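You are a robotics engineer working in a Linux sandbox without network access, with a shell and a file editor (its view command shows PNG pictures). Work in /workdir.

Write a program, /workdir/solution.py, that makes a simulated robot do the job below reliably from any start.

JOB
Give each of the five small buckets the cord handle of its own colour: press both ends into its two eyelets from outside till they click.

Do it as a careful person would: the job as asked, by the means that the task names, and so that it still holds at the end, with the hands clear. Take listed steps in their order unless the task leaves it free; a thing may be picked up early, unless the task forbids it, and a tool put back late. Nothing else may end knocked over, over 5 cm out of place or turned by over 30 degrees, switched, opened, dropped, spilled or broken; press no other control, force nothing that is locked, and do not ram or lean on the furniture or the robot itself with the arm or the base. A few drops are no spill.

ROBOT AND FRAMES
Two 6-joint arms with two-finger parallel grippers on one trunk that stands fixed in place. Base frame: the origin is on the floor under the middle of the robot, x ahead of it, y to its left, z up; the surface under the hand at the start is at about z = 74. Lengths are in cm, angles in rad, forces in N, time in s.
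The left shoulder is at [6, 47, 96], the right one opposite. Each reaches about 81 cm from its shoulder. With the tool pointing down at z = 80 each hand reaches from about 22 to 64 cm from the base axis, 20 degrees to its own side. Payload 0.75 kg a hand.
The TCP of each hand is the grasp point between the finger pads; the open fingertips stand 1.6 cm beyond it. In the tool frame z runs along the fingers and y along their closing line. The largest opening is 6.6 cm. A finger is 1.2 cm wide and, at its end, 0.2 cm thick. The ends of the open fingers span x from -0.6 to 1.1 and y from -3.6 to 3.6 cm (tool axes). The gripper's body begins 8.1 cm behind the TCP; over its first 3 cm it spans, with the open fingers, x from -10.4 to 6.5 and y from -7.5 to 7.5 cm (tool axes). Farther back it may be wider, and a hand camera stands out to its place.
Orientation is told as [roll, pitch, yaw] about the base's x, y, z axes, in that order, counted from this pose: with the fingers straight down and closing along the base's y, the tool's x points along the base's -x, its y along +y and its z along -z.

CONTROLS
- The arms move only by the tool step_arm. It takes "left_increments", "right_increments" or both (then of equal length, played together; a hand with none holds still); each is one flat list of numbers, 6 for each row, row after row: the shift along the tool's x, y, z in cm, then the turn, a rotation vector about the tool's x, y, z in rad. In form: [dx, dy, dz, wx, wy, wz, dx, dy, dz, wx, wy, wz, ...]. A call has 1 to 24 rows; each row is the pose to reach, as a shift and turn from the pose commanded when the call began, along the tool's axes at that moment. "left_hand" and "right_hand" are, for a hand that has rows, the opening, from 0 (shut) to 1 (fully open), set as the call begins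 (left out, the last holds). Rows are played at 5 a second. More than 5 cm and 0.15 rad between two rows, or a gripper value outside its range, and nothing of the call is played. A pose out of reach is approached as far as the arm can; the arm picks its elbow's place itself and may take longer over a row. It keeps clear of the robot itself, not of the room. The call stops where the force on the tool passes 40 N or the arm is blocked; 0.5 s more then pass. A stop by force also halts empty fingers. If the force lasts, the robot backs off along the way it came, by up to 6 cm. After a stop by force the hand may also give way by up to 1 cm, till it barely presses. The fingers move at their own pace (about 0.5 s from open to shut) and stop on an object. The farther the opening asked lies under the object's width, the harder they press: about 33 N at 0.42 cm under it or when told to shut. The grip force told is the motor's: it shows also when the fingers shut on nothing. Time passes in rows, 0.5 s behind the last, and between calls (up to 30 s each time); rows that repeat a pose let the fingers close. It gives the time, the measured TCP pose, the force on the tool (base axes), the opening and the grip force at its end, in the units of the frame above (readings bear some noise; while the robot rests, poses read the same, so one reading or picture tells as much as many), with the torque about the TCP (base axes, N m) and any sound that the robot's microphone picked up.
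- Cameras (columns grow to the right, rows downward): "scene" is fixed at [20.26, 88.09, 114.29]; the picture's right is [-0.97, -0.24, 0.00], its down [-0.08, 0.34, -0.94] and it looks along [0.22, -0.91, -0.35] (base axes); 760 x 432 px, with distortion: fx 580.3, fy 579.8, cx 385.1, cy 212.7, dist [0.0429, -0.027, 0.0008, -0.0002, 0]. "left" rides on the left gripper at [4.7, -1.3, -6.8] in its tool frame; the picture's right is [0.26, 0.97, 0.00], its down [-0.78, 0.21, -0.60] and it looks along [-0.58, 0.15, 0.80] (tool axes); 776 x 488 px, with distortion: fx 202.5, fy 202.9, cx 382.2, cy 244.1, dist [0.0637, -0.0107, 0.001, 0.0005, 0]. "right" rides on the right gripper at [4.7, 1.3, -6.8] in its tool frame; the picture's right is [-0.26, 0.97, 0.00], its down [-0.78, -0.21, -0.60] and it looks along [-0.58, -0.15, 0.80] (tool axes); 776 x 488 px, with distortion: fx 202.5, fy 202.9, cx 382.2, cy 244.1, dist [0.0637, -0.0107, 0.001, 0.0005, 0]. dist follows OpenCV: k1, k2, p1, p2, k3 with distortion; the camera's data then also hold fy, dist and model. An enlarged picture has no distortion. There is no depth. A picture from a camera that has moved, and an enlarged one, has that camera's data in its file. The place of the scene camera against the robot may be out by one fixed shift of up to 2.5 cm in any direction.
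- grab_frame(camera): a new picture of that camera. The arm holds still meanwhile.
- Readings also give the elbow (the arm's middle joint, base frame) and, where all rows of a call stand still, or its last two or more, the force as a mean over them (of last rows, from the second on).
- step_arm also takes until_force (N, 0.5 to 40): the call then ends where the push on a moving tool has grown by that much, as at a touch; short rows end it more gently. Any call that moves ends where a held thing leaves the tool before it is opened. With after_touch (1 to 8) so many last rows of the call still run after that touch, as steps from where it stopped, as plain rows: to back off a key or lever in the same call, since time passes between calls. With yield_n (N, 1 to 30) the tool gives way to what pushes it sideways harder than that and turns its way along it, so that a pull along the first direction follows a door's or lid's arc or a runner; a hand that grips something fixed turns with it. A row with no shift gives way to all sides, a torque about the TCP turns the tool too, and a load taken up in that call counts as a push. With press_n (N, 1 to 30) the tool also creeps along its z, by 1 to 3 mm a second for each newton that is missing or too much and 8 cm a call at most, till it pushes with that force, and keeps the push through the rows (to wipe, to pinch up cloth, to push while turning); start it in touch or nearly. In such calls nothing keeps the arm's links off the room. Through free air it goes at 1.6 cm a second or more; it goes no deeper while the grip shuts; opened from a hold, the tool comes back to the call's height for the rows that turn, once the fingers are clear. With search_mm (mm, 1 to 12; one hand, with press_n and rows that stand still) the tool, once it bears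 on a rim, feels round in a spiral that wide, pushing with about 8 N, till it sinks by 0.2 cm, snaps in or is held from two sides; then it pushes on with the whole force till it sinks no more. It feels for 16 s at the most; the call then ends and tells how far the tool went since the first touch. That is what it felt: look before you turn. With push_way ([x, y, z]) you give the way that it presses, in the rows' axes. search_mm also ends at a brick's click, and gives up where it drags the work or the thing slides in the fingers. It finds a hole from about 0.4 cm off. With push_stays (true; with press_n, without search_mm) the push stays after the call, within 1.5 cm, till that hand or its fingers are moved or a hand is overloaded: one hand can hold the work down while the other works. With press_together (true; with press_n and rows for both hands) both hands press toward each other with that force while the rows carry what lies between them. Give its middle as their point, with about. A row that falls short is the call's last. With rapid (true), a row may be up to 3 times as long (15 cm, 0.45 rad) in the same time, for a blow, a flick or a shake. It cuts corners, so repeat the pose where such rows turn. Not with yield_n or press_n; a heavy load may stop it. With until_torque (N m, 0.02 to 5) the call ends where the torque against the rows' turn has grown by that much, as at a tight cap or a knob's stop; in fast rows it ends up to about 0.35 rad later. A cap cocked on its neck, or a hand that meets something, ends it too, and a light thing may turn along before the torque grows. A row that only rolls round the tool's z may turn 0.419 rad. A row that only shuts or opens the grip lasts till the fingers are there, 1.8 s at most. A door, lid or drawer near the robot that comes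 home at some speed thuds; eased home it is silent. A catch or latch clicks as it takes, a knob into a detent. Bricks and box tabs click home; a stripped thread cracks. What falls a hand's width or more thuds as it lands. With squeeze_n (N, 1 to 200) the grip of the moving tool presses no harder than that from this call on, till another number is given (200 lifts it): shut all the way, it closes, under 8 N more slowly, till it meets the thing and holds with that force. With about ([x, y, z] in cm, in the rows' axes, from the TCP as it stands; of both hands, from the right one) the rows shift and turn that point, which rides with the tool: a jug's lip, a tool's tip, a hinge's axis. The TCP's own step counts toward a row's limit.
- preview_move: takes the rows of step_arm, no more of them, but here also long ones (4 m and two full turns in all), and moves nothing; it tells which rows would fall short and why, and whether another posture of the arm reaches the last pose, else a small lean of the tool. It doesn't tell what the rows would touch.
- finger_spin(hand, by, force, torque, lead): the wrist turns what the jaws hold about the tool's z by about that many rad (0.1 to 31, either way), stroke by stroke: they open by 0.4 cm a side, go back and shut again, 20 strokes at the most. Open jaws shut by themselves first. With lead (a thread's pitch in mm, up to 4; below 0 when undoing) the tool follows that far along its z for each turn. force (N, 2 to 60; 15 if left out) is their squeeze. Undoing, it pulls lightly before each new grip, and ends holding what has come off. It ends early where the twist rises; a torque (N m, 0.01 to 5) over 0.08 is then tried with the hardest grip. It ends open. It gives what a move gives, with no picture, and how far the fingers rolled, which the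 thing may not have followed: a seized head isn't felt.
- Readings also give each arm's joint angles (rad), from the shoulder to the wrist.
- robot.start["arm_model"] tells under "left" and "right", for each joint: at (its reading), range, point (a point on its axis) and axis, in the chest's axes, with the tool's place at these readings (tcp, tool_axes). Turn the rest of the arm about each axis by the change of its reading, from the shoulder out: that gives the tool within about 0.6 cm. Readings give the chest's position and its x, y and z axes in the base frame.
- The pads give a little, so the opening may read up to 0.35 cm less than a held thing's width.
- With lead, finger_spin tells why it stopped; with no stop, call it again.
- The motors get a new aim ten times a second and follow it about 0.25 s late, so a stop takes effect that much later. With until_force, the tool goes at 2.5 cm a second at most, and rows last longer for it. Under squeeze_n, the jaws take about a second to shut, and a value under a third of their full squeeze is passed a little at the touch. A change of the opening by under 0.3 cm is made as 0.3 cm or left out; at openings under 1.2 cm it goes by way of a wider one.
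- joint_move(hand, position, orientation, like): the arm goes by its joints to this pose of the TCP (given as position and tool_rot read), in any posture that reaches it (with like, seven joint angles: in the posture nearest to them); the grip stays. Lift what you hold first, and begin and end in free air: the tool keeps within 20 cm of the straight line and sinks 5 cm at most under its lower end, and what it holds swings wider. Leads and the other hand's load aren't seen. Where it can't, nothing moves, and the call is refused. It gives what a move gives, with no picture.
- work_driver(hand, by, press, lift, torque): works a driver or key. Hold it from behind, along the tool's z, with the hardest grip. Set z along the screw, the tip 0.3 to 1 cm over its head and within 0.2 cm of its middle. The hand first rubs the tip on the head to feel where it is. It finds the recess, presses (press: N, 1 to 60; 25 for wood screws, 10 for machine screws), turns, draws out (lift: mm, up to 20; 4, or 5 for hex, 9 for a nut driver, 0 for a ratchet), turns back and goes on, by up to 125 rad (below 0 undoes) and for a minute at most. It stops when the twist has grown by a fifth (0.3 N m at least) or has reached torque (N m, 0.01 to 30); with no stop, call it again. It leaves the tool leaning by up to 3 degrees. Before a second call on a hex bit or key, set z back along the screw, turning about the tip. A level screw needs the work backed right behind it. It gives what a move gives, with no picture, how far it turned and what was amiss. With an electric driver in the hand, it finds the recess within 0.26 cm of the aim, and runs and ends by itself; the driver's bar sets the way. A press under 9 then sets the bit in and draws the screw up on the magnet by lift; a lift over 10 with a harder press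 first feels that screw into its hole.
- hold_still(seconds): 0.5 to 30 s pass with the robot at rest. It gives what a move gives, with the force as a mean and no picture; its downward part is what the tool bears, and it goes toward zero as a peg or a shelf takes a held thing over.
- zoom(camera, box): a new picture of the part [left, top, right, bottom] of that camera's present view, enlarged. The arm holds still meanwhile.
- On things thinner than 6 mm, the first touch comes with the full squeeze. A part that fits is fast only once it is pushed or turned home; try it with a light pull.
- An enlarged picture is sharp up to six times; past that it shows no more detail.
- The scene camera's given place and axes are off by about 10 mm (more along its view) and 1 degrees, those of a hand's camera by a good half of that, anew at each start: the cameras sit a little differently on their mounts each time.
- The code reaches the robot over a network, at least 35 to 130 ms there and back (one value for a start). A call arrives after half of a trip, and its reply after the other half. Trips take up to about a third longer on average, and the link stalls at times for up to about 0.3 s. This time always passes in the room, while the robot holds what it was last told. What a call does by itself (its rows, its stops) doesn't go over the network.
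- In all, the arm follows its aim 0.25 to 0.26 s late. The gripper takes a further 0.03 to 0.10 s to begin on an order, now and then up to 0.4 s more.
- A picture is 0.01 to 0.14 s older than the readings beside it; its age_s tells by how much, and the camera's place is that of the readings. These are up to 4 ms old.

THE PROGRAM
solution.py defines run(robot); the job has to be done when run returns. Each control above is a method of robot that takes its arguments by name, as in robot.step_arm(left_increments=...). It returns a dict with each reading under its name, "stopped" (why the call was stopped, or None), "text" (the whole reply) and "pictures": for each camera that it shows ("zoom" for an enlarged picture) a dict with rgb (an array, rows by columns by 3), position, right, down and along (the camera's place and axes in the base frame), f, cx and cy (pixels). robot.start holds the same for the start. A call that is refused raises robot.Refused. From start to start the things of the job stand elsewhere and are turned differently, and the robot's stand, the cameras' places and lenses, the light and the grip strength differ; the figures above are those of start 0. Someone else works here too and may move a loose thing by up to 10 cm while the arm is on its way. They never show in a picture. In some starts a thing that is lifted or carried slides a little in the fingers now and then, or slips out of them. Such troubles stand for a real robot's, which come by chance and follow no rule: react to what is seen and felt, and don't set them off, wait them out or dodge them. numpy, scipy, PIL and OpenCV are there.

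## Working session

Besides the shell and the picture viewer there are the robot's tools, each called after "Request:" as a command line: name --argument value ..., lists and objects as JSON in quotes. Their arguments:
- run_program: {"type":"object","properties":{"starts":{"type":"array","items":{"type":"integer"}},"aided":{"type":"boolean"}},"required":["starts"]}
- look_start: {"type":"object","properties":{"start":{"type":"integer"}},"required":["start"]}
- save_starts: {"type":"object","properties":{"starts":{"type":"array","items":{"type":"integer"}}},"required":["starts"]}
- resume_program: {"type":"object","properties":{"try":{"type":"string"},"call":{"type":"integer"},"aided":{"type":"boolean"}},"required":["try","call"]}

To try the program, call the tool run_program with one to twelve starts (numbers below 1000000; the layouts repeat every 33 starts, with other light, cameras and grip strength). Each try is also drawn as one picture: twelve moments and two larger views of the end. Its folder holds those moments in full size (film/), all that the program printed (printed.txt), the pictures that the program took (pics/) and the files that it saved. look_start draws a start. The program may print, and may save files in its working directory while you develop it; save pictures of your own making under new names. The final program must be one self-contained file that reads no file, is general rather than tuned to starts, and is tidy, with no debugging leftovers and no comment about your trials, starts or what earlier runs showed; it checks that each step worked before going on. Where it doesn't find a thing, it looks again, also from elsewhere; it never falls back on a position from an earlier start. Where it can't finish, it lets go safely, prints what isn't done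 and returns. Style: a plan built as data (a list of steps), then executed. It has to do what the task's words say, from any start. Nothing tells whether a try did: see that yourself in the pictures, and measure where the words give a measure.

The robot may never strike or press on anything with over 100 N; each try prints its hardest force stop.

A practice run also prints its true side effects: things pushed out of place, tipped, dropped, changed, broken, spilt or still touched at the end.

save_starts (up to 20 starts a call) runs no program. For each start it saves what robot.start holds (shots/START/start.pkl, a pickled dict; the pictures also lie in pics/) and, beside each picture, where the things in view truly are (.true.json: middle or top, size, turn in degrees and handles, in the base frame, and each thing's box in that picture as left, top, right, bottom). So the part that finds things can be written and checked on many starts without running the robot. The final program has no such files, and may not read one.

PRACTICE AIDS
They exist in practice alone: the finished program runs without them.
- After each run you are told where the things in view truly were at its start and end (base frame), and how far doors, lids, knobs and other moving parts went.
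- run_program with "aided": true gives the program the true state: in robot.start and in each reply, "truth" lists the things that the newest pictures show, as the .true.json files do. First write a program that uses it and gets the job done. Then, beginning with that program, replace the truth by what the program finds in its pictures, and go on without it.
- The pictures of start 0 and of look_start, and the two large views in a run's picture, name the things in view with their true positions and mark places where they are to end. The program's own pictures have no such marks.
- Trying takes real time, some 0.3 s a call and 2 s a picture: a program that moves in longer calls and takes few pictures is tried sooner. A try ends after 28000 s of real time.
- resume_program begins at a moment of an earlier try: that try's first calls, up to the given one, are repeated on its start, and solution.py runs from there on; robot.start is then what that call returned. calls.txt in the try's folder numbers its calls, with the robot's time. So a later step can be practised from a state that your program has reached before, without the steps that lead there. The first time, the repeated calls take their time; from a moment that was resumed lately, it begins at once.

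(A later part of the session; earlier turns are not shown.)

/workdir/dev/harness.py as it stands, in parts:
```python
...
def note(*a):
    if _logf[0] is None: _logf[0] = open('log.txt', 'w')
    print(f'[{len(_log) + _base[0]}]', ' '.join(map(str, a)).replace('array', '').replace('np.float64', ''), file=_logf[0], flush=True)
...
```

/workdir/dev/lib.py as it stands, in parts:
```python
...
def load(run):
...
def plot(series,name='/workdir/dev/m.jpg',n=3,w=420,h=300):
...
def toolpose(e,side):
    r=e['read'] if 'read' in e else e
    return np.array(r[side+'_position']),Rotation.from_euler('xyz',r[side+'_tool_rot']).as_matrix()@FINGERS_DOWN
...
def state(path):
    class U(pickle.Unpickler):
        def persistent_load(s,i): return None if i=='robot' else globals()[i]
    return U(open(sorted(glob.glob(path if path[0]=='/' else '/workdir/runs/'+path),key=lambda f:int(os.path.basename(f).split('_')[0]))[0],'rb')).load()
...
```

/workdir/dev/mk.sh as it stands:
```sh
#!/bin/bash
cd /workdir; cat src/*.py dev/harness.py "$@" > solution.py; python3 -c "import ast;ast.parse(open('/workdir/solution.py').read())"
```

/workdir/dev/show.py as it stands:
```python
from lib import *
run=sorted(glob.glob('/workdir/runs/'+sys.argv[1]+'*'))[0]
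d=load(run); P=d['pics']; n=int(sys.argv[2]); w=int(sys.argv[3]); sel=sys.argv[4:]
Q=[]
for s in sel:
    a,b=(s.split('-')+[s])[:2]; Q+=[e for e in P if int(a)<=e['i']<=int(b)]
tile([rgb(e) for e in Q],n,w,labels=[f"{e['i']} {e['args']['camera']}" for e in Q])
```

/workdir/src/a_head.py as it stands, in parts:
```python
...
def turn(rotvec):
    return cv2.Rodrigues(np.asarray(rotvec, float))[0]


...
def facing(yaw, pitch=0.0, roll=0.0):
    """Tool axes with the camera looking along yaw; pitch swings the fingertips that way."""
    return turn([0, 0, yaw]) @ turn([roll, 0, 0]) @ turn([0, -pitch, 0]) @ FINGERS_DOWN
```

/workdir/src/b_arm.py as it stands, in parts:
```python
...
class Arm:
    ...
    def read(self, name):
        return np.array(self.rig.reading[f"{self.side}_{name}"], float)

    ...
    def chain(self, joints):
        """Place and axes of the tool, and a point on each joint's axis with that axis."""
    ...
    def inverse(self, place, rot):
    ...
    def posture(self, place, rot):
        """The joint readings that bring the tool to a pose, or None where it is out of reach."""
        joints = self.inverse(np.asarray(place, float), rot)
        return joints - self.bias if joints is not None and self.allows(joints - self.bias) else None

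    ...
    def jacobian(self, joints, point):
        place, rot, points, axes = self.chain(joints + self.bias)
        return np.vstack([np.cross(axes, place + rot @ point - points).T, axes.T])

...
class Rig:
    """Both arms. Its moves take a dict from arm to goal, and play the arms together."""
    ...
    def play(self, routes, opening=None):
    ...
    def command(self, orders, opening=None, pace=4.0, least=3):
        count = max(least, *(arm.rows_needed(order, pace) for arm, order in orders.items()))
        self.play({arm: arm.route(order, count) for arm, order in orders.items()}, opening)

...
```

```bash
cd /workdir && cat > dev/lg.sh <<'E'
#!/bin/bash
# lg.sh RUN from to [all]
awk -v a=$2 -v b=$3 '{n=substr($1,2)+0; if ($1 ~ /^\[/ && n>=a && n<=b) print}' /workdir/runs/$1/log.txt | ( [ -z "$4" ] && grep -v "  to " || cat ) | sed -E 's/ +/ /g; s/\[ /[/g; s/ \]/]/g; s/([0-9]\.[0-9][0-9])[0-9]+/\1/g; s/[()]//g' | cut -c1-190
E
chmod +x dev/lg.sh; dev/lg.sh 030_start0 34 95; dev/lg.sh 030_start5 76 101;  cd dev; python3 show.py 030_start0 6 290 36-46 78-95
```

```text
[34] 24.0 [-57.5 62.5] [81.5 81.5 81.5 81.5 81.5 73. 67.5 67.5 68. 69. 70. 71. 71.5 81.5 81.5 81.5 81.5 81.5 81.5] ['green', [45.90, 38.43, 84.55], [[34. , -14.3 , 74.63], [29.6 , -13.93, 74
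[34] STATE green_pick_cord cpu 22 t 45.9
[34] pick plan 0.7, 'right', [29.6 , -13.93, 74.63], 0.2, -0.15
[37] plug 0.98 48 [28.85 -14.39 74.43] [-0.03 -0.99 -0.01] in hand [-0.78 -0.18 6.61] [-0.97 -0.03 0.21]
[39] plug 1.0 45 [28.83 -14.40 74.41] [-0.03 -0.99 -0.00] in hand [-1.10 -0.10 3.11] [-0.98 -0.00 0.18]
[41] plug 0.9 46 [28.83 -14.37 74.38] [-0.03 -0.99 -0.01] in hand [-1.19 -0.22 1.54] [-0.97 0.00 0.20]
[42] shut 1.12 33.4
[43] held right [-1.33 0.00 1.49] [-0.95 -0.05 0.28] 0.35 fault 0.65
[46] STATE green_bring_bucket cpu 23 t 85.4
[50] sight green [46.09 38.50 84.50] [0.00 0.00 1.] 1.0 eye 0.94 -2.97
[50] spot 2.42, [41. , -10. , 84.55], 1.57, 0.25
[50] carry plan 5.11, 1.57, 1, 0.5, [[31. , 12.5 , 84.55], -0.0, [41. , -10. , 84.55], -1.74]
[53] rim [-0.07 0.01 -0.01] 0.77
[55] shut 0.14
[64] sight green [40.95 -10.16 84.73] [0.05 0.01 0.99] 0.98 eye 0.97 1.64
[64] STATE green_take_other_end cpu 25 t 115.9
[70] plug 1.0 53 [35.72 -14.45 96.10] [0.00 -0.03 -0.99] in hand [-0.86 -0.41 10.82] [-0.97 -0.00 0.23]
[72] plug 1.0 50 [35.72 -14. 96.37] [0.01 -0.02 -1.] in hand [-0.74 0.12 4.15] [-0.98 -0.00 0.19]
[74] plug 1.0 46 [35.76 -13.96 96.37] [0.01 -0.03 -0.99] in hand [-0.82 -0.13 1.05] [-0.97 0.00 0.21]
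[76] plug 1.0 45 [35.77 -13.96 96.43] [0.01 -0.04 -0.99] in hand [-0.96 -0.04 1.10] [-0.97 0.01 0.22]
[77] shut 1.12 33.0
[78] held left [-1.00 0.01 1.12] [-0.97 0.00 0.21] 0.65 fault 0.17
[79] STATE green_press_ends_in cpu 25 t 140.5
[80] held left [-1.06 0.02 1.18] [-0.97 0.01 0.21] 0.66 fault 0.05
[81] held right [-1.37 -0.00 1.50] [-0.96 -0.07 0.26] 0.39 fault 0.75
[84] eyelet left [40.33 -4.12 83.28] [-0.07 0.99 -0.00] 45 rel [-1.09 -6.74 -7.38] F [-0.1 -0.7 2.]
[85] eyelet right [41.22 -15.69 83.58] [0.05 -0.99 0.00] 45 rel [-1.64 6.92 -7.12] F [1.3 0.8 1.5]
[86] STATE ready cpu 26 t 147.9
[88] eyelet left [40.39 -4.14 83.22] [-0.06 0.99 -0.02] 41 rel [-1.21 -0.08 -0.02] F [-3.2 3.1 0.1]
[89] eyelet right [41.24 -15.74 83.36] [0.05 -0.99 -0.01] 32 rel [-1.02 0.00 -0.24] F [-5. -2.1 -0.6]
[91] eyelet left [40.42 -4.10 83.26] [-0.05 0.99 -0.03] 32 rel [-0.79 0.11 -0.06] F [-0.4 1.1 -0.2]
[92] eyelet right [41.20 -15.69 83.38] [0.08 -0.99 -0.00] 17 rel [-0.71 -0.13 -0.20] F [0.9 0.2 -0.4]
[94] eyelet left [40.45 -4.18 83.19] [-0.07 0.99 -0.03] 13 rel [-0.38 0.00 -0.26] F [2.8 -3. 1.6]
[95] eyelet right [41.25 -15.74 83.42] [0.1 -0.99 -0.00] 10 rel [-0.23 -0.07 -0.08] F [2.9 1.4 0.6]
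[95] Traceback most recent call last:
[76] plug 1.0 52 [35.02 -13.79 96.57] [0.03 -0.00 -0.99] in hand [-1.16 -0.01 4.5] [-0.98 -0.00 0.19]
[78] plug 1.0 46 [35.04 -13.81 96.64] [0.02 -0.01 -0.99] in hand [-1.09 -0.01 1.22] [-0.97 0.00 0.21]
[79] shut 1.16 24.2
[80] held left [-1.09 -0.00 1.23] [-0.97 0. 0.21] 0.68 fault 0.06
[81] STATE green_press_ends_in cpu 24 t 141.4
[82] held left [-1.13 0.00 1.28] [-0.97 0.00 0.20] 0.69 fault 0.18
[83] held right [-1.27 0.00 1.25] [-0.98 0.01 0.14] 0.66 fault 0.43
[86] eyelet left [31.16 -5.01 83.04] [-0.15 0.98 0.00] 45 rel [-1.08 -6.71 -7.80] F [0.6 -2.2 2.3]
[87] eyelet right [32.82 -16.40 83.35] [0.13 -0.99 -0.00] 45 rel [-1.69 6.52 -7.55] F [1.3 -0.1 2.1]
[88] STATE ready cpu 25 t 148.8
[90] eyelet left [31.24 -4.99 82.88] [-0.14 0.98 -0.00] 40 rel [-1.25 -0.05 -0.24] F [-2.7 6.4 0.]
[91] eyelet right [32.78 -16.33 83.02] [0.12 -0.99 -0.01] 27 rel [-1.15 -0.04 -0.25] F [-4.2 -3.4 0.5]
[93] eyelet left [31.22 -4.98 82.95] [-0.14 0.99 -0.01] 38 rel [-0.78 0.11 0.06] F [1.8 -4.8 0.4]
[94] eyelet right [32.86 -16.27 83.01] [0.10 -0.99 -0.01] 29 rel [-0.62 0.08 -0.00] F [2. 2.4 0.2]
[96] eyelet left [31.25 -5.00 82.94] [-0.14 0.99 -0.01] 27 rel [-0.45 -0.00 -0.01] F [0.6 -1. -0.3]
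[97] eyelet right [32.80 -16.2 82.97] [0.09 -0.99 -0.02] 14 rel [-0.37 -0.07 -0.12] F [-2. -1.8 -0.5]
[99] eyelet right [32.84 -16.27 83.06] [0.10 -0.99 -0.03] 20 rel [-0.26 0.00 0.11] F [2.6 1. 1.4]
[101] eyelet right [32.83 -16.39 83.13] [0.12 -0.99 -0.03] 11 rel [-0.16 -0.13 -0.02] F [-2.3 -1.1 -1.9]
[101] Traceback most recent call last:
```

View /workdir/dev/m.jpg

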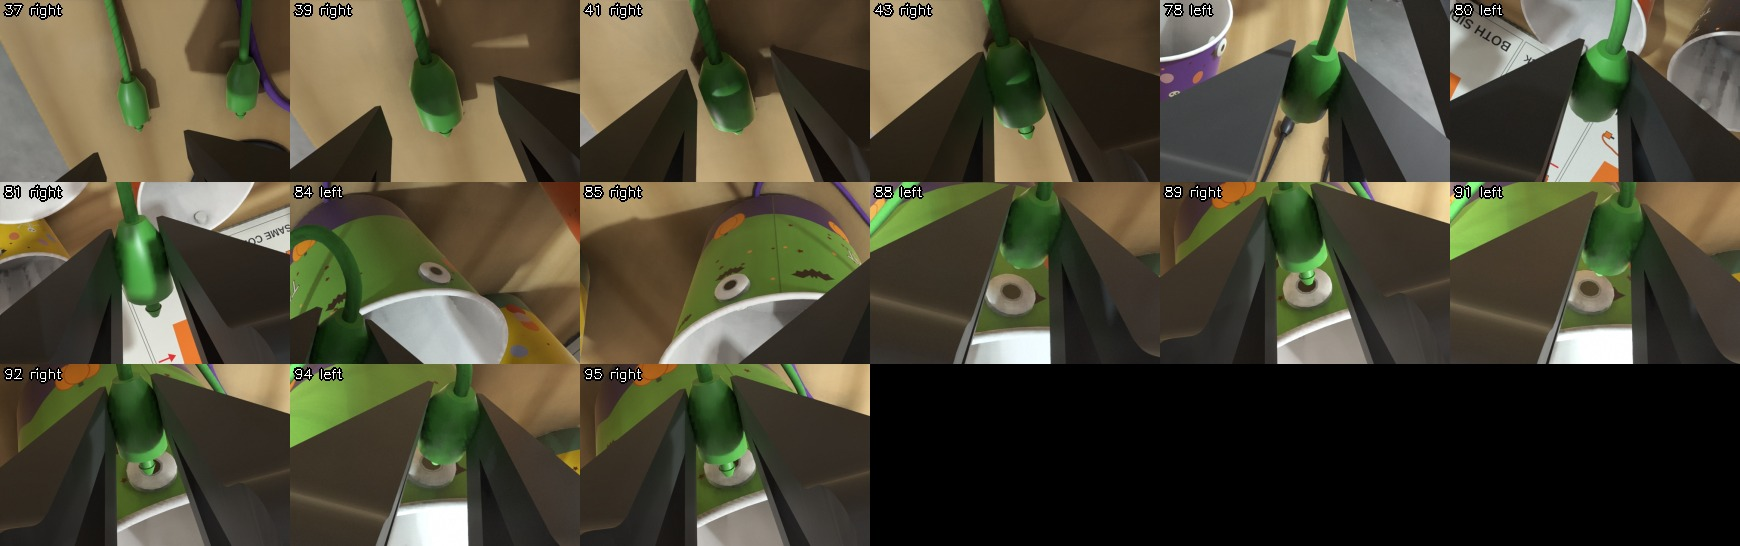

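```bash
cd /workdir && dev/lg.sh 030_start1 35 160 | grep -v "STATE\|rim" | cut -c1-130 | tail -32; dev/lg.sh 030_start17 35 400 | grep "held\|RESULT\|squeeze\|HEARD\|plan\|spot\|REACH"| cut -c1-130;  cd dev; python3 show.py 030_start1 6 290 76-116 150-160
```

```text
[78] plug 1.0 46 [35.18 -14.20 97.08] [0.06 0.06 -0.99] in hand [-0.90 -0.00 1.05] [-0.97 0.01 0.21]
[80] plug 1.0 41 [35.18 -14.21 97.08] [0.06 0.05 -0.99] in hand [-1.05 0.09 1.15] [-0.97 0.02 0.22]
[81] shut 1.12 32.3
[82] held left [-1.10 -0.00 1.19] [-0.97 0.00 0.21] 0.65 fault 0.07
[84] held left [-1.14 0.01 1.24] [-0.97 0.02 0.20] 0.69 fault 0.17
[85] held right [-1.27 -0.01 1.33] [-0.99 -0.00 0.06] 0.68 fault 0.6
[88] eyelet left [38.70 17.89 83.22] [0.10 0.99 -0.00] 45 rel [-0.97 -6.88 -7.68] F [0.7 -1.1 1.8]
[89] eyelet right [37.44 6.36 83.19] [-0.11 -0.99 0.00] 45 rel [-1.74 6.72 -7.87] F [0.7 1.6 1.]
[92] eyelet left [38.73 17.88 83.11] [0.10 0.99 -0.01] 38 rel [-1.15 0.02 -0.10] F [-4. 2.4 -0.2]
[93] eyelet right [37.56 6.54 82.97] [-0.10 -0.99 -0.01] 39 rel [-1.08 0.17 -0.47] F [-3.8 -8. -0.4]
[95] eyelet left [38.74 17.94 83.14] [0.10 0.99 -0.02] 29 rel [-0.63 0.05 0.01] F [3.2 -1.3 -0.5]
[96] eyelet right [37.60 6.59 82.92] [-0.11 -0.99 -0.01] 27 rel [-0.66 -0.01 -0.42] F [1.3 2.6 0.9]
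[98] eyelet left [38.73 17.97 83.17] [0.10 0.99 -0.03] 20 rel [-0.33 0.01 -0.00] F [-2.5 0.7 -1.1]
[99] eyelet right [37.59 6.58 82.93] [-0.11 -0.99 -0.01] 34 rel [-0.38 -0.04 0.16] F [3.9 6. -0.4]
[101] eyelet right [37.59 6.6 82.92] [-0.11 -0.99 -0.00] 20 rel [-0.26 0.04 -0.16] F [-2.5 -4.5 -1.]
[103] eyelet right [37.55 6.52 82.98] [-0.10 -0.99 -0.01] 25 rel [-0.20 0.00 0.07] F [1.4 2.9 -0.8]
[107] squeeze 8 [[-0.32, -0.08, 0.02], [3. , 5.3, -0.6], [-0.55, 0.07, 0.49], [-2.1, -11.1, -0.3]]
[110] HEARD snap
[110] squeeze 14 [[-0.6 , 0.01, 0.01], [2.5, 13.9, -0.5], [-0.73, -0.17, 0.54], [-2.2, -15.5, -0.5]]
[111] squeeze 18 [[-0.56, -0.01, 0.01], [2.1, 16.3, -1.8], [-0.77, -0.17, 0.56], [-1.1, -15.6, -0.4]]
[112] squeeze 21 [[-0.57, -0.02, 0.01], [5.5, 19.6, -0.7], [-0.78, -0.19, 0.55], [-0.1, -17. , 1.4]]
[113] squeeze 24 [[-0.57, -0.03, 0.01], [3.1, 21.2, -1.8], [-0.78, -0.22, 0.55], [-0.6, -17.5, 1.1]]
[115] held left [-1.08 0.01 1.17] [-0.97 0.02 0.21] 0.6 fault 0.05
[116] held right [-1.20 -0.00 1.32] [-0.99 0.00 0.07] 0.49 fault 0.57
[119] RESULT green ['snap']
[132] back plan [0. 0. 0.] 2.11, 'left', 0.7, 1, 0.25, [[45.5 , 39.5 , 84.55], 0.95, [59.60, 44.34, 84.55], 1.91]
[135] sight green [38.04 12.79 84.46] [0.00 0.00 1.] 1.0 eye 0.25 2.5
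[140] shut 0.19
[149] sight green [59.80 44.28 84.43] [0.00 0.00 1.] 1.0 eye 0.31 -2.91
[149] pick plan 1.5, 'right', [28.86, -14.94, 74.63], 0.2, 0.15
[153] plug 0.55 5 [28.03 -12.70 75.83] [0.3 0.95 0.07] in hand [-2.44 0.82 5.57] [-0.99 -0.03 0.12]
[153] Traceback most recent call last:
[44] held left [-1.05 -0.00 1.22] [-0.98 0.00 0.19] 0.7 fault 0.06
[51] spot 0.0, [34. , 0. , 84.55], 1.57, -0.25
[51] carry plan 2.34, 2.45, 1, 0.25, [[38.82 , -15.45, 84.55], -0.0, [34. , 0. , 84.55], -1.44]
[77] held right [-1.01 0.00 1.10] [-0.98 0.00 0.19] 0.64 fault 0.16
[79] held left [-1.09 0.00 1.27] [-0.98 0.00 0.19] 0.66 fault 0.18
[80] held right [-0.98 -0.00 1.08] [-0.97 -0.00 0.20] 0.74 fault 0.21
[102] squeeze 8 [[-0.29, -0.11, -0.05], [2.4, 6.6, -0.2], [-0.23, 0.05, -0.01], [-0.5, -7.2, -0.7]]
[105] squeeze 14 [[-0.52, 0.07, 0.], [-0.8, 13.2, -1.3], [-0.38, -0.15, -0.03], [0. , -9.8, -0.5]]
[106] HEARD snap, snap
[106] squeeze 18 [[-1.06, 0.47, 0.08], [1.9, 14.1, -1.1], [-0.55, -0.26, 0.07], [-0.8, -13.5, -0.7]]
[108] held left [-1.05 -0.00 1.24] [-0.98 0.00 0.19] 0.4 fault 0.11
[109] held right [-0.93 0.00 0.92] [-0.98 -0.00 0.18] 0.6 fault 0.36
[112] RESULT purple ['snap,', 'snap']
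[125] back plan [0. 0. 0.] 1.64, 'right', -1.57, -1, 0.25, [[39.38 , -15.01, 84.55], -0.77, [43.63, -30.91, 84.55], -1.55]
[141] pick plan 2.4, 'right', [38.52, -19.12, 74.63], 0.2, -0.15
[150] held right [-1.22 -0.01 1.39] [-0.98 -0.00 0.19] 0.56 fault 0.45
[157] spot 0.0, [36. , 0. , 84.55], 1.57, -0.25
[157] carry plan 2.62, 2.45, -1, 0.25, [[40.06, 19.76, 84.55], 1.22, [36. , 0. , 84.55], 1.22]
[183] held left [-0.97 -0.00 0.85] [-0.97 0.01 0.21] 0.69 fault 0.4
[185] held left [-1.02 0.01 0.92] [-0.97 0.01 0.20] 0.67 fault 0.3
[186] held right [-1.22 -0.01 1.39] [-0.98 -0.00 0.18] 0.67 fault 0.45
[208] squeeze 8 [[-0.29, -0.1 , 0.09], [-4. , 13.5, -0.7], [-0.07, 0.26, 0.03], [2.6, -10.6, 0.5]]
[211] squeeze 14 [[-0.31, -0.15, 0.11], [-2.8, 17.8, 0.], [-0.06, 0.26, -0.], [3.6, -16.4, 2.1]]
[212] squeeze 18 [[-0.39, -0.21, 0.13], [-3.1, 21.3, -0.7], [-0.07, 0.25, -0.04], [5.1, -16.5, 0.]]
[213] squeeze 21 [[-0.56, -0.15, 0.21], [-3.2, 21.2, -2.5], [-0.71, -0.36, -0.06], [2.1, -20. , 1.7]]
[214] squeeze 24 [[-0.72, -0.07, 0.27], [-2.1, 21.6, -1.4], [-0.8 , -0.37, -0.02], [2. , -23.6, 0.2]]
[216] held left [-0.66 -0.01 0.95] [-0.94 0.00 0.33] 0.58 fault 0.9
[217] held right [-0.81 -0.02 1.44] [-0.99 -0.01 0.03] 0.38 fault 0.91
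[220] RESULT green []
[233] back plan [0. 0. 0.] 2.04, 'left', -0.7, -1, 0.25, [[39. , 15. , 84.55], -0.68, [44.13, 39.52, 84.55], -1.37]
[250] pick plan 8.1, 'left', [39.42, 18.24, 74.63], 0.2, 0.15
[259] held left [-1.13 -0.02 1.37] [-0.98 -0.01 0.16] 0.71 fault 0.47
[266] spot 0.0, [38. , 0. , 84.55], 1.57, -0.25
[266] carry plan 4.61, 1.57, 1, 0.5, [[44.83, 1.83, 84.55], 0.0, [38. , 0. , 84.55], 1.50]
[292] held right [-1.00 0.00 1.07] [-0.97 0.00 0.20] 0.6 fault 0.17
[294] held left [-1.15 -0.01 1.37] [-0.98 -0.00 0.16] 0.68 fault 0.48
[295] held right [-1.01 0.00 1.09] [-0.97 -0.00 0.20] 0.76 fault 0.16
[318] squeeze 8 [[-0.31, -0.53, 0.19], [-0.2, 9.8, -1.1], [-0.35, -0.02, 0.02], [0.7, -6.1, -0.2]]
[321] HEARD snap, snap
[321] squeeze 14 [[-0.86, -0.05, 0.36], [-2. , 15. , -0.7], [-0.69, -0.27, 0.05], [0.5, -9.6, -0.5]]
[323] held left [-1.12 -0.02 1.33] [-0.98 0.00 0.16] 0.46 fault 0.39
[324] held right [-1.01 -0.00 1.08] [-0.98 -0.00 0.19] 0.49 fault 0.17
[327] RESULT orange ['snap,', 'snap']
[340] back plan [0. 0. 0.] 1.49, 'left', 2.05, -1, 0.5, [[44.70, 2.16, 84.55], 1.72, [51.67 , 3.66, 84.55], 1.72]
[357] pick plan 10.5, 'left', [28.92, 42.23, 74.63], 0.2, -0.3
```

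View /workdir/dev/m.jpg

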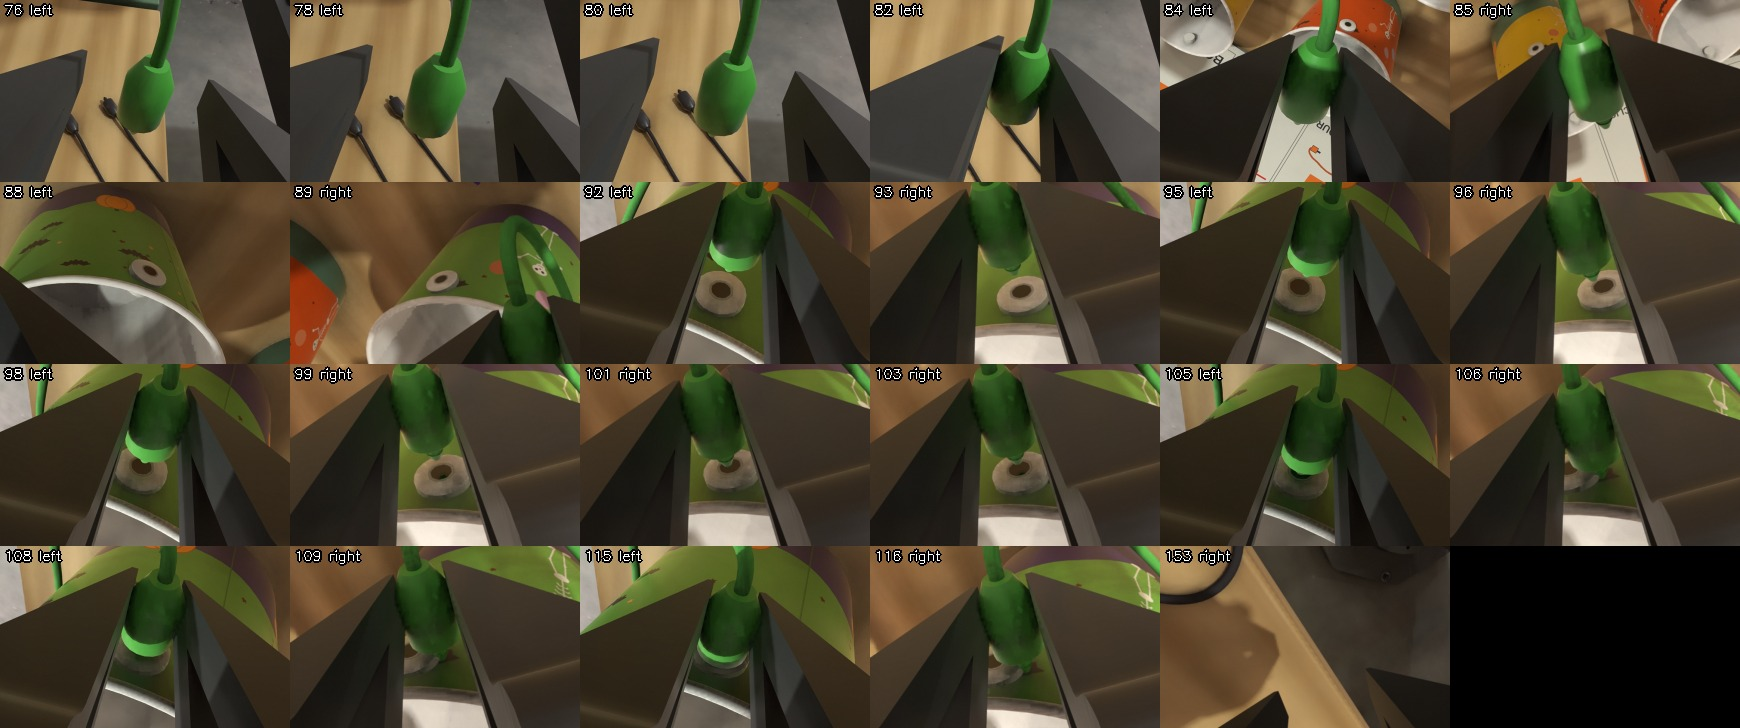

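```bash
cd /workdir/dev && cat >> lib.py <<'E'
def track(run):
    """per step_arm call and arm: dict(i, side, order, q0, q, F, rows)"""
    d=load(run); sc=state(run+'/*.state'); rig=sc.rig; rig.reading=d['start']; out=[]
    aim={a:a.told for a in rig.arms}; q={a:a.joints for a in rig.arms}
    for e in d['log']:
        if e['call']!='step_arm': continue
        rig.reading=e
        for a in rig.arms:
            inc=e['args'].get(a.side+'_increments'); o0=a.inverse(*aim[a])
            if inc: p,r=aim[a]; aim[a]=(p+r@inc[-6:-3],r@turn(inc[-3:]))
            out.append(dict(i=e['i'],arm=a,order=a.inverse(*aim[a]),o0=o0,q0=q[a],q=a.joints,F=a.read('contact_force'),rows=len(inc or [])//6,w=a.width,run=run)); q[a]=a.joints
            if e['stopped']: aim[a]=a.told
    return out
E
cat > t20.py <<'E'
from lib import *
np.set_printoptions(precision=1,formatter={'float':lambda x:f'{x:6.1f}'})
for run,lo,hi,side in (('030_start1',87,108,'right'),('030_start17',192,209,'right'),('030_start17',192,209,'left')):
  for t in track(run):
    if lo<=t['i']<=hi and t['arm'].side==side: print(t['i'],t['rows'],'dq',1000*(t['q']-t['q0']),'lag',1000*(t['order']-t['q']))
  print([t['q'] for t in track(run) if t['i']<=hi and t['arm'].side==side][-1]*10)
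E
python3 t20.py; dev=1; cd ..; dev/lg.sh 030_start1 91 105 1 | grep "to right"; dev/lg.sh 030_start17 192 207 1
```

```text
87 4 dq [  14.7   19.5  217.2  -24.6 -231.5   69.4] lag [   3.7   14.0   11.7    1.5  -12.1    0.4]
90 3 dq [ -12.0   93.5   47.2  -12.1 -138.2   27.8] lag [  -1.0   14.9    7.7   -3.5   -9.0    5.6]
91 7 dq [ -84.9  264.6 -478.1    9.5  382.8 -130.2] lag [  -1.9    3.8    5.1   -1.9   -3.3    3.1]
94 4 dq [  -0.2    0.8    5.4   -3.1  -31.7    5.0] lag [   0.6  -16.5   21.4   -1.6  -17.3    3.3]
97 4 dq [   1.1    2.0   17.9   -2.2  -36.0    6.1] lag [   3.8  -17.8    8.0   -2.6   -5.0    3.5]
100 4 dq [   3.1    0.8  -12.0   -1.7   10.9    1.4] lag [   1.2  -16.6   -5.6   -1.6   -1.2    1.8]
102 4 dq [  -0.0   -2.0   10.3   -1.6  -10.9    1.6] lag [   0.3  -13.8    4.4   -2.3    0.1    1.8]
104 4 dq [   2.6   -1.1    3.3   -1.2  -23.7    0.2] lag [   4.1  -14.8    0.5   -2.8   -7.8    7.4]
107 3 dq [   1.2    1.3  -17.8   -1.9    7.9    7.5] lag [  16.4  -19.7   12.4    5.1  -25.7   -0.0]
[  11.0    9.4    7.9   -2.1   12.4   -3.6]
192 7 dq [-106.1  170.1 -243.7   51.8  135.0 -150.7] lag [   0.5   20.3  -15.2   -2.3    8.3    1.9]
195 4 dq [   6.6    1.3   11.1   -3.0  -44.9   14.4] lag [   3.8   -5.8   11.0   -4.5  -12.6    1.3]
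198 4 dq [   6.3    0.3   10.3   -0.7  -29.4   11.0] lag [   3.6   -4.7    6.3   -5.5   -7.5    1.8]
201 0 dq [   0.4   -0.3    1.4   -0.3   -1.0    0.7] lag [   3.2   -4.4    4.8   -5.2   -6.5    1.1]
203 0 dq [   0.2   -0.4    1.0   -0.2   -0.7    0.4] lag [   3.0   -4.0    3.8   -5.1   -5.8    0.7]
205 4 dq [   7.7   -0.9    9.6  -12.3  -43.0   15.6] lag [   6.8   -3.6    7.7    3.2  -12.0    3.7]
208 3 dq [  -0.7    0.4    1.4   -4.5   -2.9    7.8] lag [  26.9   -6.6    0.2   16.6  -16.3   -4.0]
[   9.2    4.7   17.1   -1.2    6.5   -8.8]
192 7 dq [-120.2  155.7 -221.4  -16.4  159.6  -99.1] lag [  -3.0    6.5    1.6    4.2   -4.6  -10.4]
195 4 dq [   9.2    1.2    0.6   -0.5  -28.4    4.6] lag [   2.7  -16.5   21.4    7.5  -15.6    1.3]
198 4 dq [   5.3    0.3   10.4    1.4  -20.4    7.6] lag [   2.9  -15.7   10.5    4.5  -11.0   -4.3]
201 4 dq [   0.9   -0.9   -8.0   -4.2    7.3    1.8] lag [  -2.2  -14.5   -1.1    6.5   -3.2   -2.3]
203 4 dq [  -0.3    0.2    7.8    1.3  -12.5   -1.3] lag [   2.0  -15.6   10.9    3.3   -7.0   -2.8]
205 4 dq [  11.2   -0.7   -6.4   -7.0  -14.7   17.7] lag [   1.2  -14.9   -1.6   11.0  -14.7   -7.3]
208 3 dq [  -0.8   -0.0   -3.0   -2.5   -1.0    0.9] lag [  13.6  -18.1   -5.2   26.2  -21.1   -8.3]
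[   8.2    6.1   14.4    3.5   10.7   -7.2]
[91] to right [36.8 3.3 84.6] err [-0.03 0.28 0.21] F [-3.8 -8. -0.4] w 1.12
[94] to right [36.9 3.9 84.3] err [0.05 0.08 0.37] F [1.3 2.6 0.9] w 1.12
[97] to right [37. 4.3 84.2] err [0.03 -0.04 -0.15] F [3.9 6. -0.4] w 1.12
[100] to right [37. 4.3 84.2] err [-0.04 0.1 0.15] F [-2.5 -4.5 -1.] w 1.12
[102] to right [37. 4.3 84.2] err [-0.03 0.07 -0.01] F [1.4 2.9 -0.8] w 1.12
[104] to right [37. 4.9 84.2] err [-0.03 -0.07 -0.01] F [-2.3 -4.6 -1.1] w 1.12
[192] to left [35. 8.5 84.] err [0.1 -0.02 0.14] F [-4.1 4.4 1.2] w 1.13
[192] to right [37.1 -9.2 84.5] err [-0. -0.08 -0.02] F [-2.5 -3.6 0.2] w 1.13
[193] eyelet left [35.34 5.37 83.10] [-0.16 0.98 -0.00] 38 rel [-1.21 0.06 -0.27] F [-4.1 4.4 1.2]
[194] eyelet right [36.94 -5.92 83.11] [0.14 -0.98 -0.01] 45 rel [-1.24 0.06 -0.20] F [-2.5 -3.6 0.2]
[195] to left [35.1 7.9 83.8] err [0.09 -0.07 0.18] F [2.8 -2.6 0.3] w 1.13
[195] to right [37.1 -8.8 84.3] err [0.09 0.04 0.09] F [1.4 2.4 0.3] w 1.13
[196] eyelet left [35.35 5.36 83.08] [-0.16 0.98 -0.00] 25 rel [-0.63 0.06 -0.19] F [2.8 -2.6 0.3]
[197] eyelet right [36.95 -5.86 83.07] [0.14 -0.98 -0.01] 32 rel [-0.73 -0.08 -0.13] F [1.4 2.4 0.3]
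[198] to left [35.2 7.6 83.8] err [-0.11 0.12 -0.09] F [0.9 -1. -0.6] w 1.13
[198] to right [37. -8.4 84.2] err [0.02 0. -0.] F [1.6 2.9 0.8] w 1.13
[199] eyelet left [35.34 5.42 83.15] [-0.16 0.98 -0.01] 31 rel [-0.42 -0.08 0.16] F [0.9 -1. -0.6]
[200] eyelet right [36.92 -5.81 83.04] [0.14 -0.99 -0.00] 24 rel [-0.40 -0.04 -0.02] F [1.6 2.9 0.8]
[201] to left [35.2 7.6 83.9] err [-0.01 -0.02 0.08] F [-1.8 1.7 -1.4] w 1.13
[202] eyelet left [35.34 5.37 83.08] [-0.17 0.98 -0.02] 20 rel [-0.38 -0.00 -0.15] F [-1.8 1.7 -1.4]
[203] to left [35.2 7.6 83.8] err [0.01 0.06 -0.06] F [2.7 -2.9 0.7] w 1.13
[204] eyelet left [35.32 5.44 83.15] [-0.16 0.98 -0.02] 26 rel [-0.33 0.02 0.13] F [2.7 -2.9 0.7]
[205] to left [35.2 7. 83.9] err [-0.05 0.1 0.03] F [-1.6 5.5 0.3] w 1.13
[205] to right [36.9 -7.7 84.1] err [0.22 -0.18 0.07] F [1.3 -2.7 1.5] w 1.13
```

```bash
cd /workdir/dev && cat > t20.py <<'E'
from lib import *
np.set_printoptions(precision=1,formatter={'float':lambda x:f'{x:6.1f}'})
for run,lo,hi,side in (('030_start1',86,108,'right'),('030_start17',190,209,'left'),('030_start17',84,103,'left')):
  d=load(run); E={e['i']:e for e in d['log']}
  for t in track(run):
    if lo<=t['i']<=hi and t['arm'].side==side:
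        a=t['arm']; e=E[t['i']]; J=a.jacobian(t['q']-a.bias,np.zeros(3)); tau=J.T@np.r_[t['F'],100*np.array(e[side+'_torque'])]
        print(t['i'],t['rows'],e['time_s'],'do',1000*(t['order']-t['o0'])[[1,2,4]],'dq',1000*(t['q']-t['q0'])[[1,2,4]],'lag',1000*(t['order']-t['q'])[[0,1,2,3,4]],'tau*g',(1000*tau*a.GIVE)[[0,1,2,3,4]])
print(E[195]['text'])
E
python3 t20.py
```

```text
86 14 144.7 do [ 443.9 -491.3  176.3] dq [ 446.6 -478.6  177.7] lag [   0.3    7.2    1.7   -0.9   -9.9] tau*g [  -2.7    1.8    4.5    0.4    7.6]
87 4 146.1 do [  26.3  227.2 -233.7] dq [  19.5  217.2 -231.5] lag [   3.7   14.0   11.7    1.5  -12.1] tau*g [   0.2   -1.5   -1.9   -0.6   -1.6]
90 3 147.5 do [  94.4   43.2 -135.1] dq [  93.5   47.2 -138.2] lag [  -1.0   14.9    7.7   -3.5   -9.0] tau*g [   3.4   -2.6   -2.5    0.8   -2.2]
91 7 149.5 do [ 253.5 -480.6  388.5] dq [ 264.6 -478.1  382.8] lag [  -1.9    3.8    5.1   -1.9   -3.3] tau*g [  -3.5    3.6    6.3   -0.3   10.7]
94 4 151.1 do [ -19.5   21.7  -45.8] dq [   0.8    5.4  -31.7] lag [   0.6  -16.5   21.4   -1.6  -17.3] tau*g [   1.1   -2.4   -2.6    0.2   -3.4]
97 4 152.6 do [   0.7    4.5  -23.7] dq [   2.0   17.9  -36.0] lag [   3.8  -17.8    8.0   -2.6   -5.0] tau*g [  -1.0   -1.6   -4.4   -2.1   -8.1]
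100 4 154.2 do [   2.0  -25.6   14.7] dq [   0.8  -12.0   10.9] lag [   1.2  -16.6   -5.6   -1.6   -1.2] tau*g [  -0.6    3.4    4.3    1.1    6.1]
102 4 155.7 do [   0.8   20.3   -9.6] dq [  -2.0   10.3  -10.9] lag [   0.3  -13.8    4.4   -2.3    0.1] tau*g [   1.2    0.2   -1.6    0.4   -3.9]
104 4 157.1 do [  -2.1   -0.6  -31.7] dq [  -1.1    3.3  -23.7] lag [   4.1  -14.8    0.5   -2.8   -7.8] tau*g [  -1.4    3.5    4.3    1.5    5.8]
107 3 158.5 do [  -3.6   -5.8   -9.9] dq [   1.3  -17.8    7.9] lag [  16.4  -19.7   12.4    5.1  -25.7] tau*g [ -15.8    4.4    7.8   -6.2   14.0]
191 3 290.0 do [  98.4   61.3 -145.7] dq [  91.6   67.3 -147.0] lag [  -4.9    9.5   13.3   10.9   -9.7] tau*g [  -1.3   -1.8   -2.2    0.6   -1.6]
192 7 292.0 do [ 152.7 -233.0  164.8] dq [ 155.7 -221.4  159.6] lag [  -3.0    6.5    1.6    4.2   -4.6] tau*g [   2.0    0.1    4.4   -1.3    6.9]
195 4 293.7 do [ -21.8   20.4  -39.5] dq [   1.2    0.6  -28.4] lag [   2.7  -16.5   21.4    7.5  -15.6] tau*g [  -2.0   -1.5   -3.4    0.3   -3.9]
198 4 295.4 do [   1.1   -0.5  -15.7] dq [   0.3   10.4  -20.4] lag [   2.9  -15.7   10.5    4.5  -11.0] tau*g [  -0.3    0.6   -0.6   -0.4   -1.2]
201 4 297.1 do [   0.3  -19.5   15.0] dq [  -0.9   -8.0    7.3] lag [  -2.2  -14.5   -1.1    6.5   -3.2] tau*g [   1.2    2.6    3.0   -0.9    2.3]
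203 4 298.6 do [  -0.9   19.8  -16.3] dq [   0.2    7.8  -12.5] lag [   2.0  -15.6   10.9    3.3   -7.0] tau*g [  -1.4   -2.1   -3.9    2.3   -4.0]
205 4 300.2 do [   0.1  -18.8  -22.4] dq [  -0.7   -6.4  -14.7] lag [   1.2  -14.9   -1.6   11.0  -14.7] tau*g [  -6.2    1.9    5.0   -6.1    6.7]
208 3 301.6 do [  -3.2   -6.7   -7.4] dq [  -0.0   -3.0   -1.0] lag [  13.6  -18.1   -5.2   26.2  -21.1] tau*g [ -15.1    5.5   12.2  -19.3   14.0]
85 3 145.0 do [ 114.2   35.8 -147.0] dq [ 116.7   30.6 -143.4] lag [  -2.2    6.8   15.3   10.8   -8.3] tau*g [   1.4   -1.8   -1.6    1.7   -0.4]
86 7 147.0 do [ 192.3 -308.9  168.4] dq [ 192.9 -287.4  155.9] lag [  -1.8    6.2   -6.2   -2.6    4.1] tau*g [   4.4    1.7    4.9    0.2    6.7]
89 4 148.6 do [ -21.6   13.9  -25.5] dq [  -1.7   -1.5  -11.6] lag [   3.7  -13.7    9.3    5.5   -9.8] tau*g [  -1.9   -0.8   -2.1   -0.6   -2.6]
92 4 150.3 do [  -1.7    3.7   -7.8] dq [   1.4    3.6  -12.4] lag [   3.4  -16.8    9.3    5.7   -5.2] tau*g [   0.1   -1.3   -3.8    2.8   -5.1]
95 4 152.0 do [   1.3  -20.7   10.8] dq [   0.3   -8.2    7.6] lag [   1.6  -15.7   -3.2    3.7   -2.0] tau*g [   3.2    3.7    4.0   -1.3    3.0]
97 4 153.5 do [   0.3   16.5   -3.4] dq [  -0.9    4.6   -3.9] lag [  -0.2  -14.5    8.7    2.2   -1.5] tau*g [  -4.1   -1.6   -3.4    0.2   -4.0]
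99 4 155.0 do [  -1.0   -4.5  -30.5] dq [   0.2    0.4  -23.0] lag [   5.9  -15.7    3.9   10.9   -9.0] tau*g [  -7.2    1.3    0.6   -5.3    0.1]
102 3 156.4 do [  -2.6   -4.9   -5.5] dq [  -0.1    0.3   -5.0] lag [  19.8  -18.2   -1.2   27.7   -9.5] tau*g [ -19.3    1.7    3.2  -16.5    3.5]
time_s: 293.7
left_position: [35.15, 7.28, 84.33]
left_tool_rot: [-0.271, -0.181, -1.365]
left_contact_force: [2.8, -2.6, 0.3]
left_torque: [0.11, 0.04, -0.05]
left_grip_width: 1.13
left_gripper_force: 21.8
left_joint angles: [0.808, 0.613, 0.0, 1.438, 0.363, 1.112, -0.749]
left_elbow: [21.31, 30.99, 117.09]
right_position: [37.29, -9.11, 84.42]
right_tool_rot: [-0.257, -0.093, 1.895]
right_contact_force: [1.4, 2.4, 0.3]
right_torque: [-0.1, 0.06, -0.02]
right_grip_width: 1.13
right_gripper_force: 21.9
right_joint angles: [0.908, 0.466, 0.0, 1.684, -0.099, 0.728, -0.911]
right_elbow: [17.61, -32.21, 120.1]
left joints allow a turn about the tool's z of: [2.269, -3.665]
right joints allow a turn about the tool's z of: [3.84, -2.094]
chest position: [0.01, -0.02, 95.99]
chest axes: [[1.0, 0.0, 0.0], [0.0, 1.0, 0.0], [0.0, 0.0, 1.0]]
```

```bash
cd /workdir/dev && cat > t20.py <<'E'
from lib import *
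np.set_printoptions(precision=2)
for run,lo,hi,side in (('030_start1',86,108,'right'),('030_start17',190,209,'left')):
  d=load(run); m=None
  for e in d['pics']:
    if e['args']['camera']==side and lo<=e['i']<=hi:
        t,R=toolpose(e,side); 
        if m is None: m=R.T@(e['pic']['position']-t)
        print(e['i'],e['read']['i'],e['pic']['position']-t-R@m)
print([k for k in e if k not in('pic',)], e['text'])
E
python3 t20.py
cat > t21.py <<'E'
from lib import *
T=[t for r in ['030_start0','030_start1','030_start5','030_start17','028_start0','028_start1','028_start5'] for t in track(r) if t['rows'] and t['order'] is not None and np.linalg.norm(t['F'])<9 and t['rows']!=3]
S=[]
for j in range(6):
    S.append((f'j{j} lag vs dq',[([np.arcsinh(300*(t['q']-t['q0'])[j]) for t in T if t['run'].endswith('t'+k)],[np.clip(1000*(t['order']-t['q'])[j],-45,45) for t in T if t['run'].endswith('t'+k)]) for k in ('0','1','5','17')]))
plot(S,w=560,h=400)
E
python3 t21.py
```

```text
89 87 [-0. -0.  0.]
93 91 [0.02 0.05 0.11]
96 94 [0.02 0.06 0.09]
99 97 [0.   0.04 0.06]
101 100 [0.03 0.03 0.09]
103 102 [0.   0.05 0.09]
106 104 [0.03 0.06 0.06]
193 192 [-0.  0.  0.]
196 195 [-0.03  0.   -0.01]
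199 198 [-0.04  0.01  0.  ]
202 201 [-0.03 -0.02  0.01]
204 203 [-0.01 -0.03  0.02]
206 205 [-0.03 -0.01  0.  ]
209 208 [-0.02 -0.01  0.01]
['stopped', 'text', '2.82 times; it has an f, cx and cy of its own', 'call', 'args', 'npic', 'i', 'file', 'read'] 2.82 times; it has an f, cx and cy of its own
```

View /workdir/dev/m.jpg

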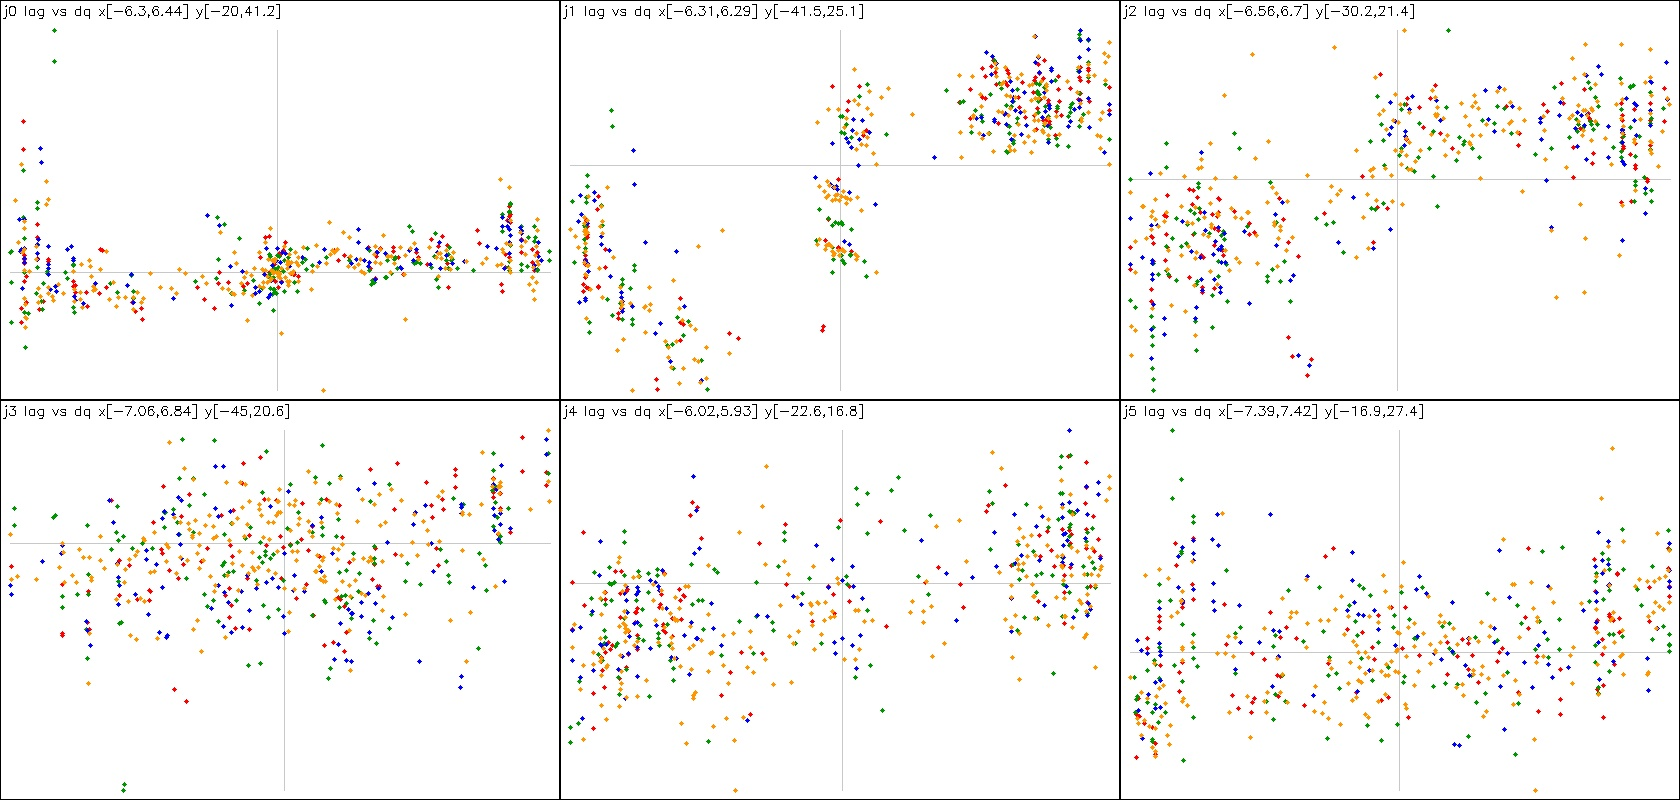

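```bash
cd /workdir/dev && cat > t20.py <<'E'
from lib import *
np.set_printoptions(precision=1,formatter={'float':lambda x:f'{x:6.1f}'})
for run in ['030_start0','030_start1','030_start5','030_start17']:
  d=load(run); E={e['i']:e for e in d['log']}; TT=track(run)
  for side in ('left','right'):
    T=[t for t in TT if t['arm'].side==side and t['rows']>3 and t['order'] is not None and np.linalg.norm(t['F'])<9]; a=T[0]['arm']
    D=np.array([np.array(E[t['i']][side+'_joint angles'])[a.JOINTS]-t['q'] for t in T])
    p0=np.array(d['start'][side+'_position'])
    def f(x):
        R=turn(x[3:6]/1000); o=[]
        for t in T:
            p,r=a.chain(t['order'])[:2]; q=a.inverse(p0+R@(p-p0)+x[:3]/10,R@r); s=np.tanh((t['q']-t['q0'])/.003)
            pl,_,pts,_=a.chain(t['q']); lev=np.linalg.norm((0.3*pts[2]+.45*pts[3]+.25*pl-a.shoulder)[:2])-30
            o.append((1000*(q-t['q'])-x[6:12]*s-np.r_[0,x[12]+x[13]*lev+x[14]*lev*s[1],x[15],0,x[16],0])*(abs(s)>.9))
        return np.r_[np.ravel(o),x[:3]*.5]
    r=least_squares(f,np.zeros(17),loss='soft_l1',f_scale=2)
    print(run,side,d['start'][side+'_tool_rot'],'joint-vs-ik',1000*D.std(0));print('   ',r.x,'res',np.median(abs(r.fun[:-3].reshape(-1,6)),0)*1.5)
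E
python3 t20.py
```

```text
030_start0 left [0.009, 0.009, 0.0] joint-vs-ik [   0.6    0.8    1.4    1.3    1.4    1.4]
    [   0.4   -0.2    6.1  -11.4  -14.5   -1.2    4.1   19.6    8.6    4.2    3.5    4.6  -15.6   -0.5    0.3   -6.8   -0.8] res [   2.1    1.4    2.7    3.0    4.2    4.0]
030_start0 right [-0.007, 0.009, 0.001] joint-vs-ik [   0.7    0.9    0.8    0.9    1.2    1.1]
    [  -0.8   -0.2    6.5   11.8   -7.9   -0.2    3.5   19.3    6.9    5.4    6.1    3.7  -16.4   -0.5    0.4   -3.3    1.1] res [   1.3    2.5    4.6    1.0    2.8    4.9]
030_start1 left [0.003, 0.009, -0.001] joint-vs-ik [   0.7    0.6    1.1    1.1    1.3    1.2]
    [  -1.0    0.2    5.5   -6.1  -12.7    0.1    2.5   18.9    9.4    3.1    4.4    3.4  -17.7   -0.6    0.4   -6.1    1.3] res [   0.9    1.4    3.7    1.3    2.6    1.6]
030_start1 right [-0.012, 0.007, 0.002] joint-vs-ik [   0.7    0.7    1.4    0.9    1.3    1.0]
    [  -0.9   -1.1   10.3   20.9  -10.3   -0.1    4.1   15.1    7.8    2.6    3.5    2.7  -19.2   -0.4    0.3   -4.5   -0.3] res [   0.9    1.9    6.4    2.5    4.4    2.5]
030_start5 left [0.012, 0.007, 0.002] joint-vs-ik [   0.7    0.8    1.0    1.3    0.9    1.1]
    [  -0.2   -0.1    9.0  -15.7  -13.4   -1.9    4.3   16.6    9.7    3.5    4.8    2.9  -19.3   -0.6    0.3   -6.4   -0.0] res [   1.5    1.7    3.0    2.9    3.7    2.4]
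030_start5 right [-0.01, 0.009, 0.002] joint-vs-ik [   0.6    0.8    1.2    1.1    1.3    1.0]
    [   0.8    0.5    5.5   13.2   -9.5    1.1    2.9   19.4    8.2    2.5    4.8    2.9  -11.4   -0.6    0.6   -7.1   -0.5] res [   2.7    1.4    2.6    0.6    1.6    3.1]
030_start17 left [0.005, 0.008, 0.0] joint-vs-ik [   0.7    1.0    1.3    1.1    1.2    1.1]
    [   0.2   -0.4    6.0   -8.9  -11.5   -1.5    3.2   17.5    8.3    3.7    3.6    4.6  -16.4   -0.7    0.2   -5.8   -0.0] res [   0.8    1.1    2.9    1.5    4.1    2.9]
030_start17 right [-0.01, 0.005, 0.002] joint-vs-ik [   0.7    0.8    1.1    1.3    1.3    1.4]
    [   0.1   -0.1    7.7   15.0   -9.2   -1.3    2.8   18.6    7.7    2.5    5.1    1.8  -14.1   -0.5    0.4   -5.9   -0.9] res [   1.2    1.8    3.5    2.4    3.3    4.5]
```

```bash
cd /workdir && cat > dev/e11.py <<'E'
def _main(robot):
    rig=Rig(robot); R={}
    for a in rig.arms: a.aim=a.chain(a.joints+[0,-.016,0,0,0,0])[:2]
    base={rig.left:rig.left.posture([36,9,92],facing(-1.57,.2,-.25)),rig.right:rig.right.posture([48,-12,92],facing(1.57,.2,.25))}
    base={a:q+[0,-.02,0,0,0,0] for a,q in base.items()}
    rig.command(base)
    for wig in (0,1):
      for j in (2,4,0,3):
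        for k,o in enumerate(list(range(0,24,2))+list(range(24,-14,-2))+list(range(-14,1,7))):
            od={a:q+np.eye(6)[j]*o/1000 for a,q in base.items()}
            rig.play({a:[a.chain(q+np.eye(6)[1]*w*wig)[:2] for w in (.011,0)] for a,q in od.items()})
            for a in rig.arms: R.setdefault((wig,j,a.side),[]).append((o,1000*(a.joints-base[a]),1000*(a.read('joint angles')[a.JOINTS]-base[a])))
    _pk.dump(R,open('R.pkl','wb')); note(base)
E
dev/mk.sh dev/e11.py
```

```text
(no output)
```

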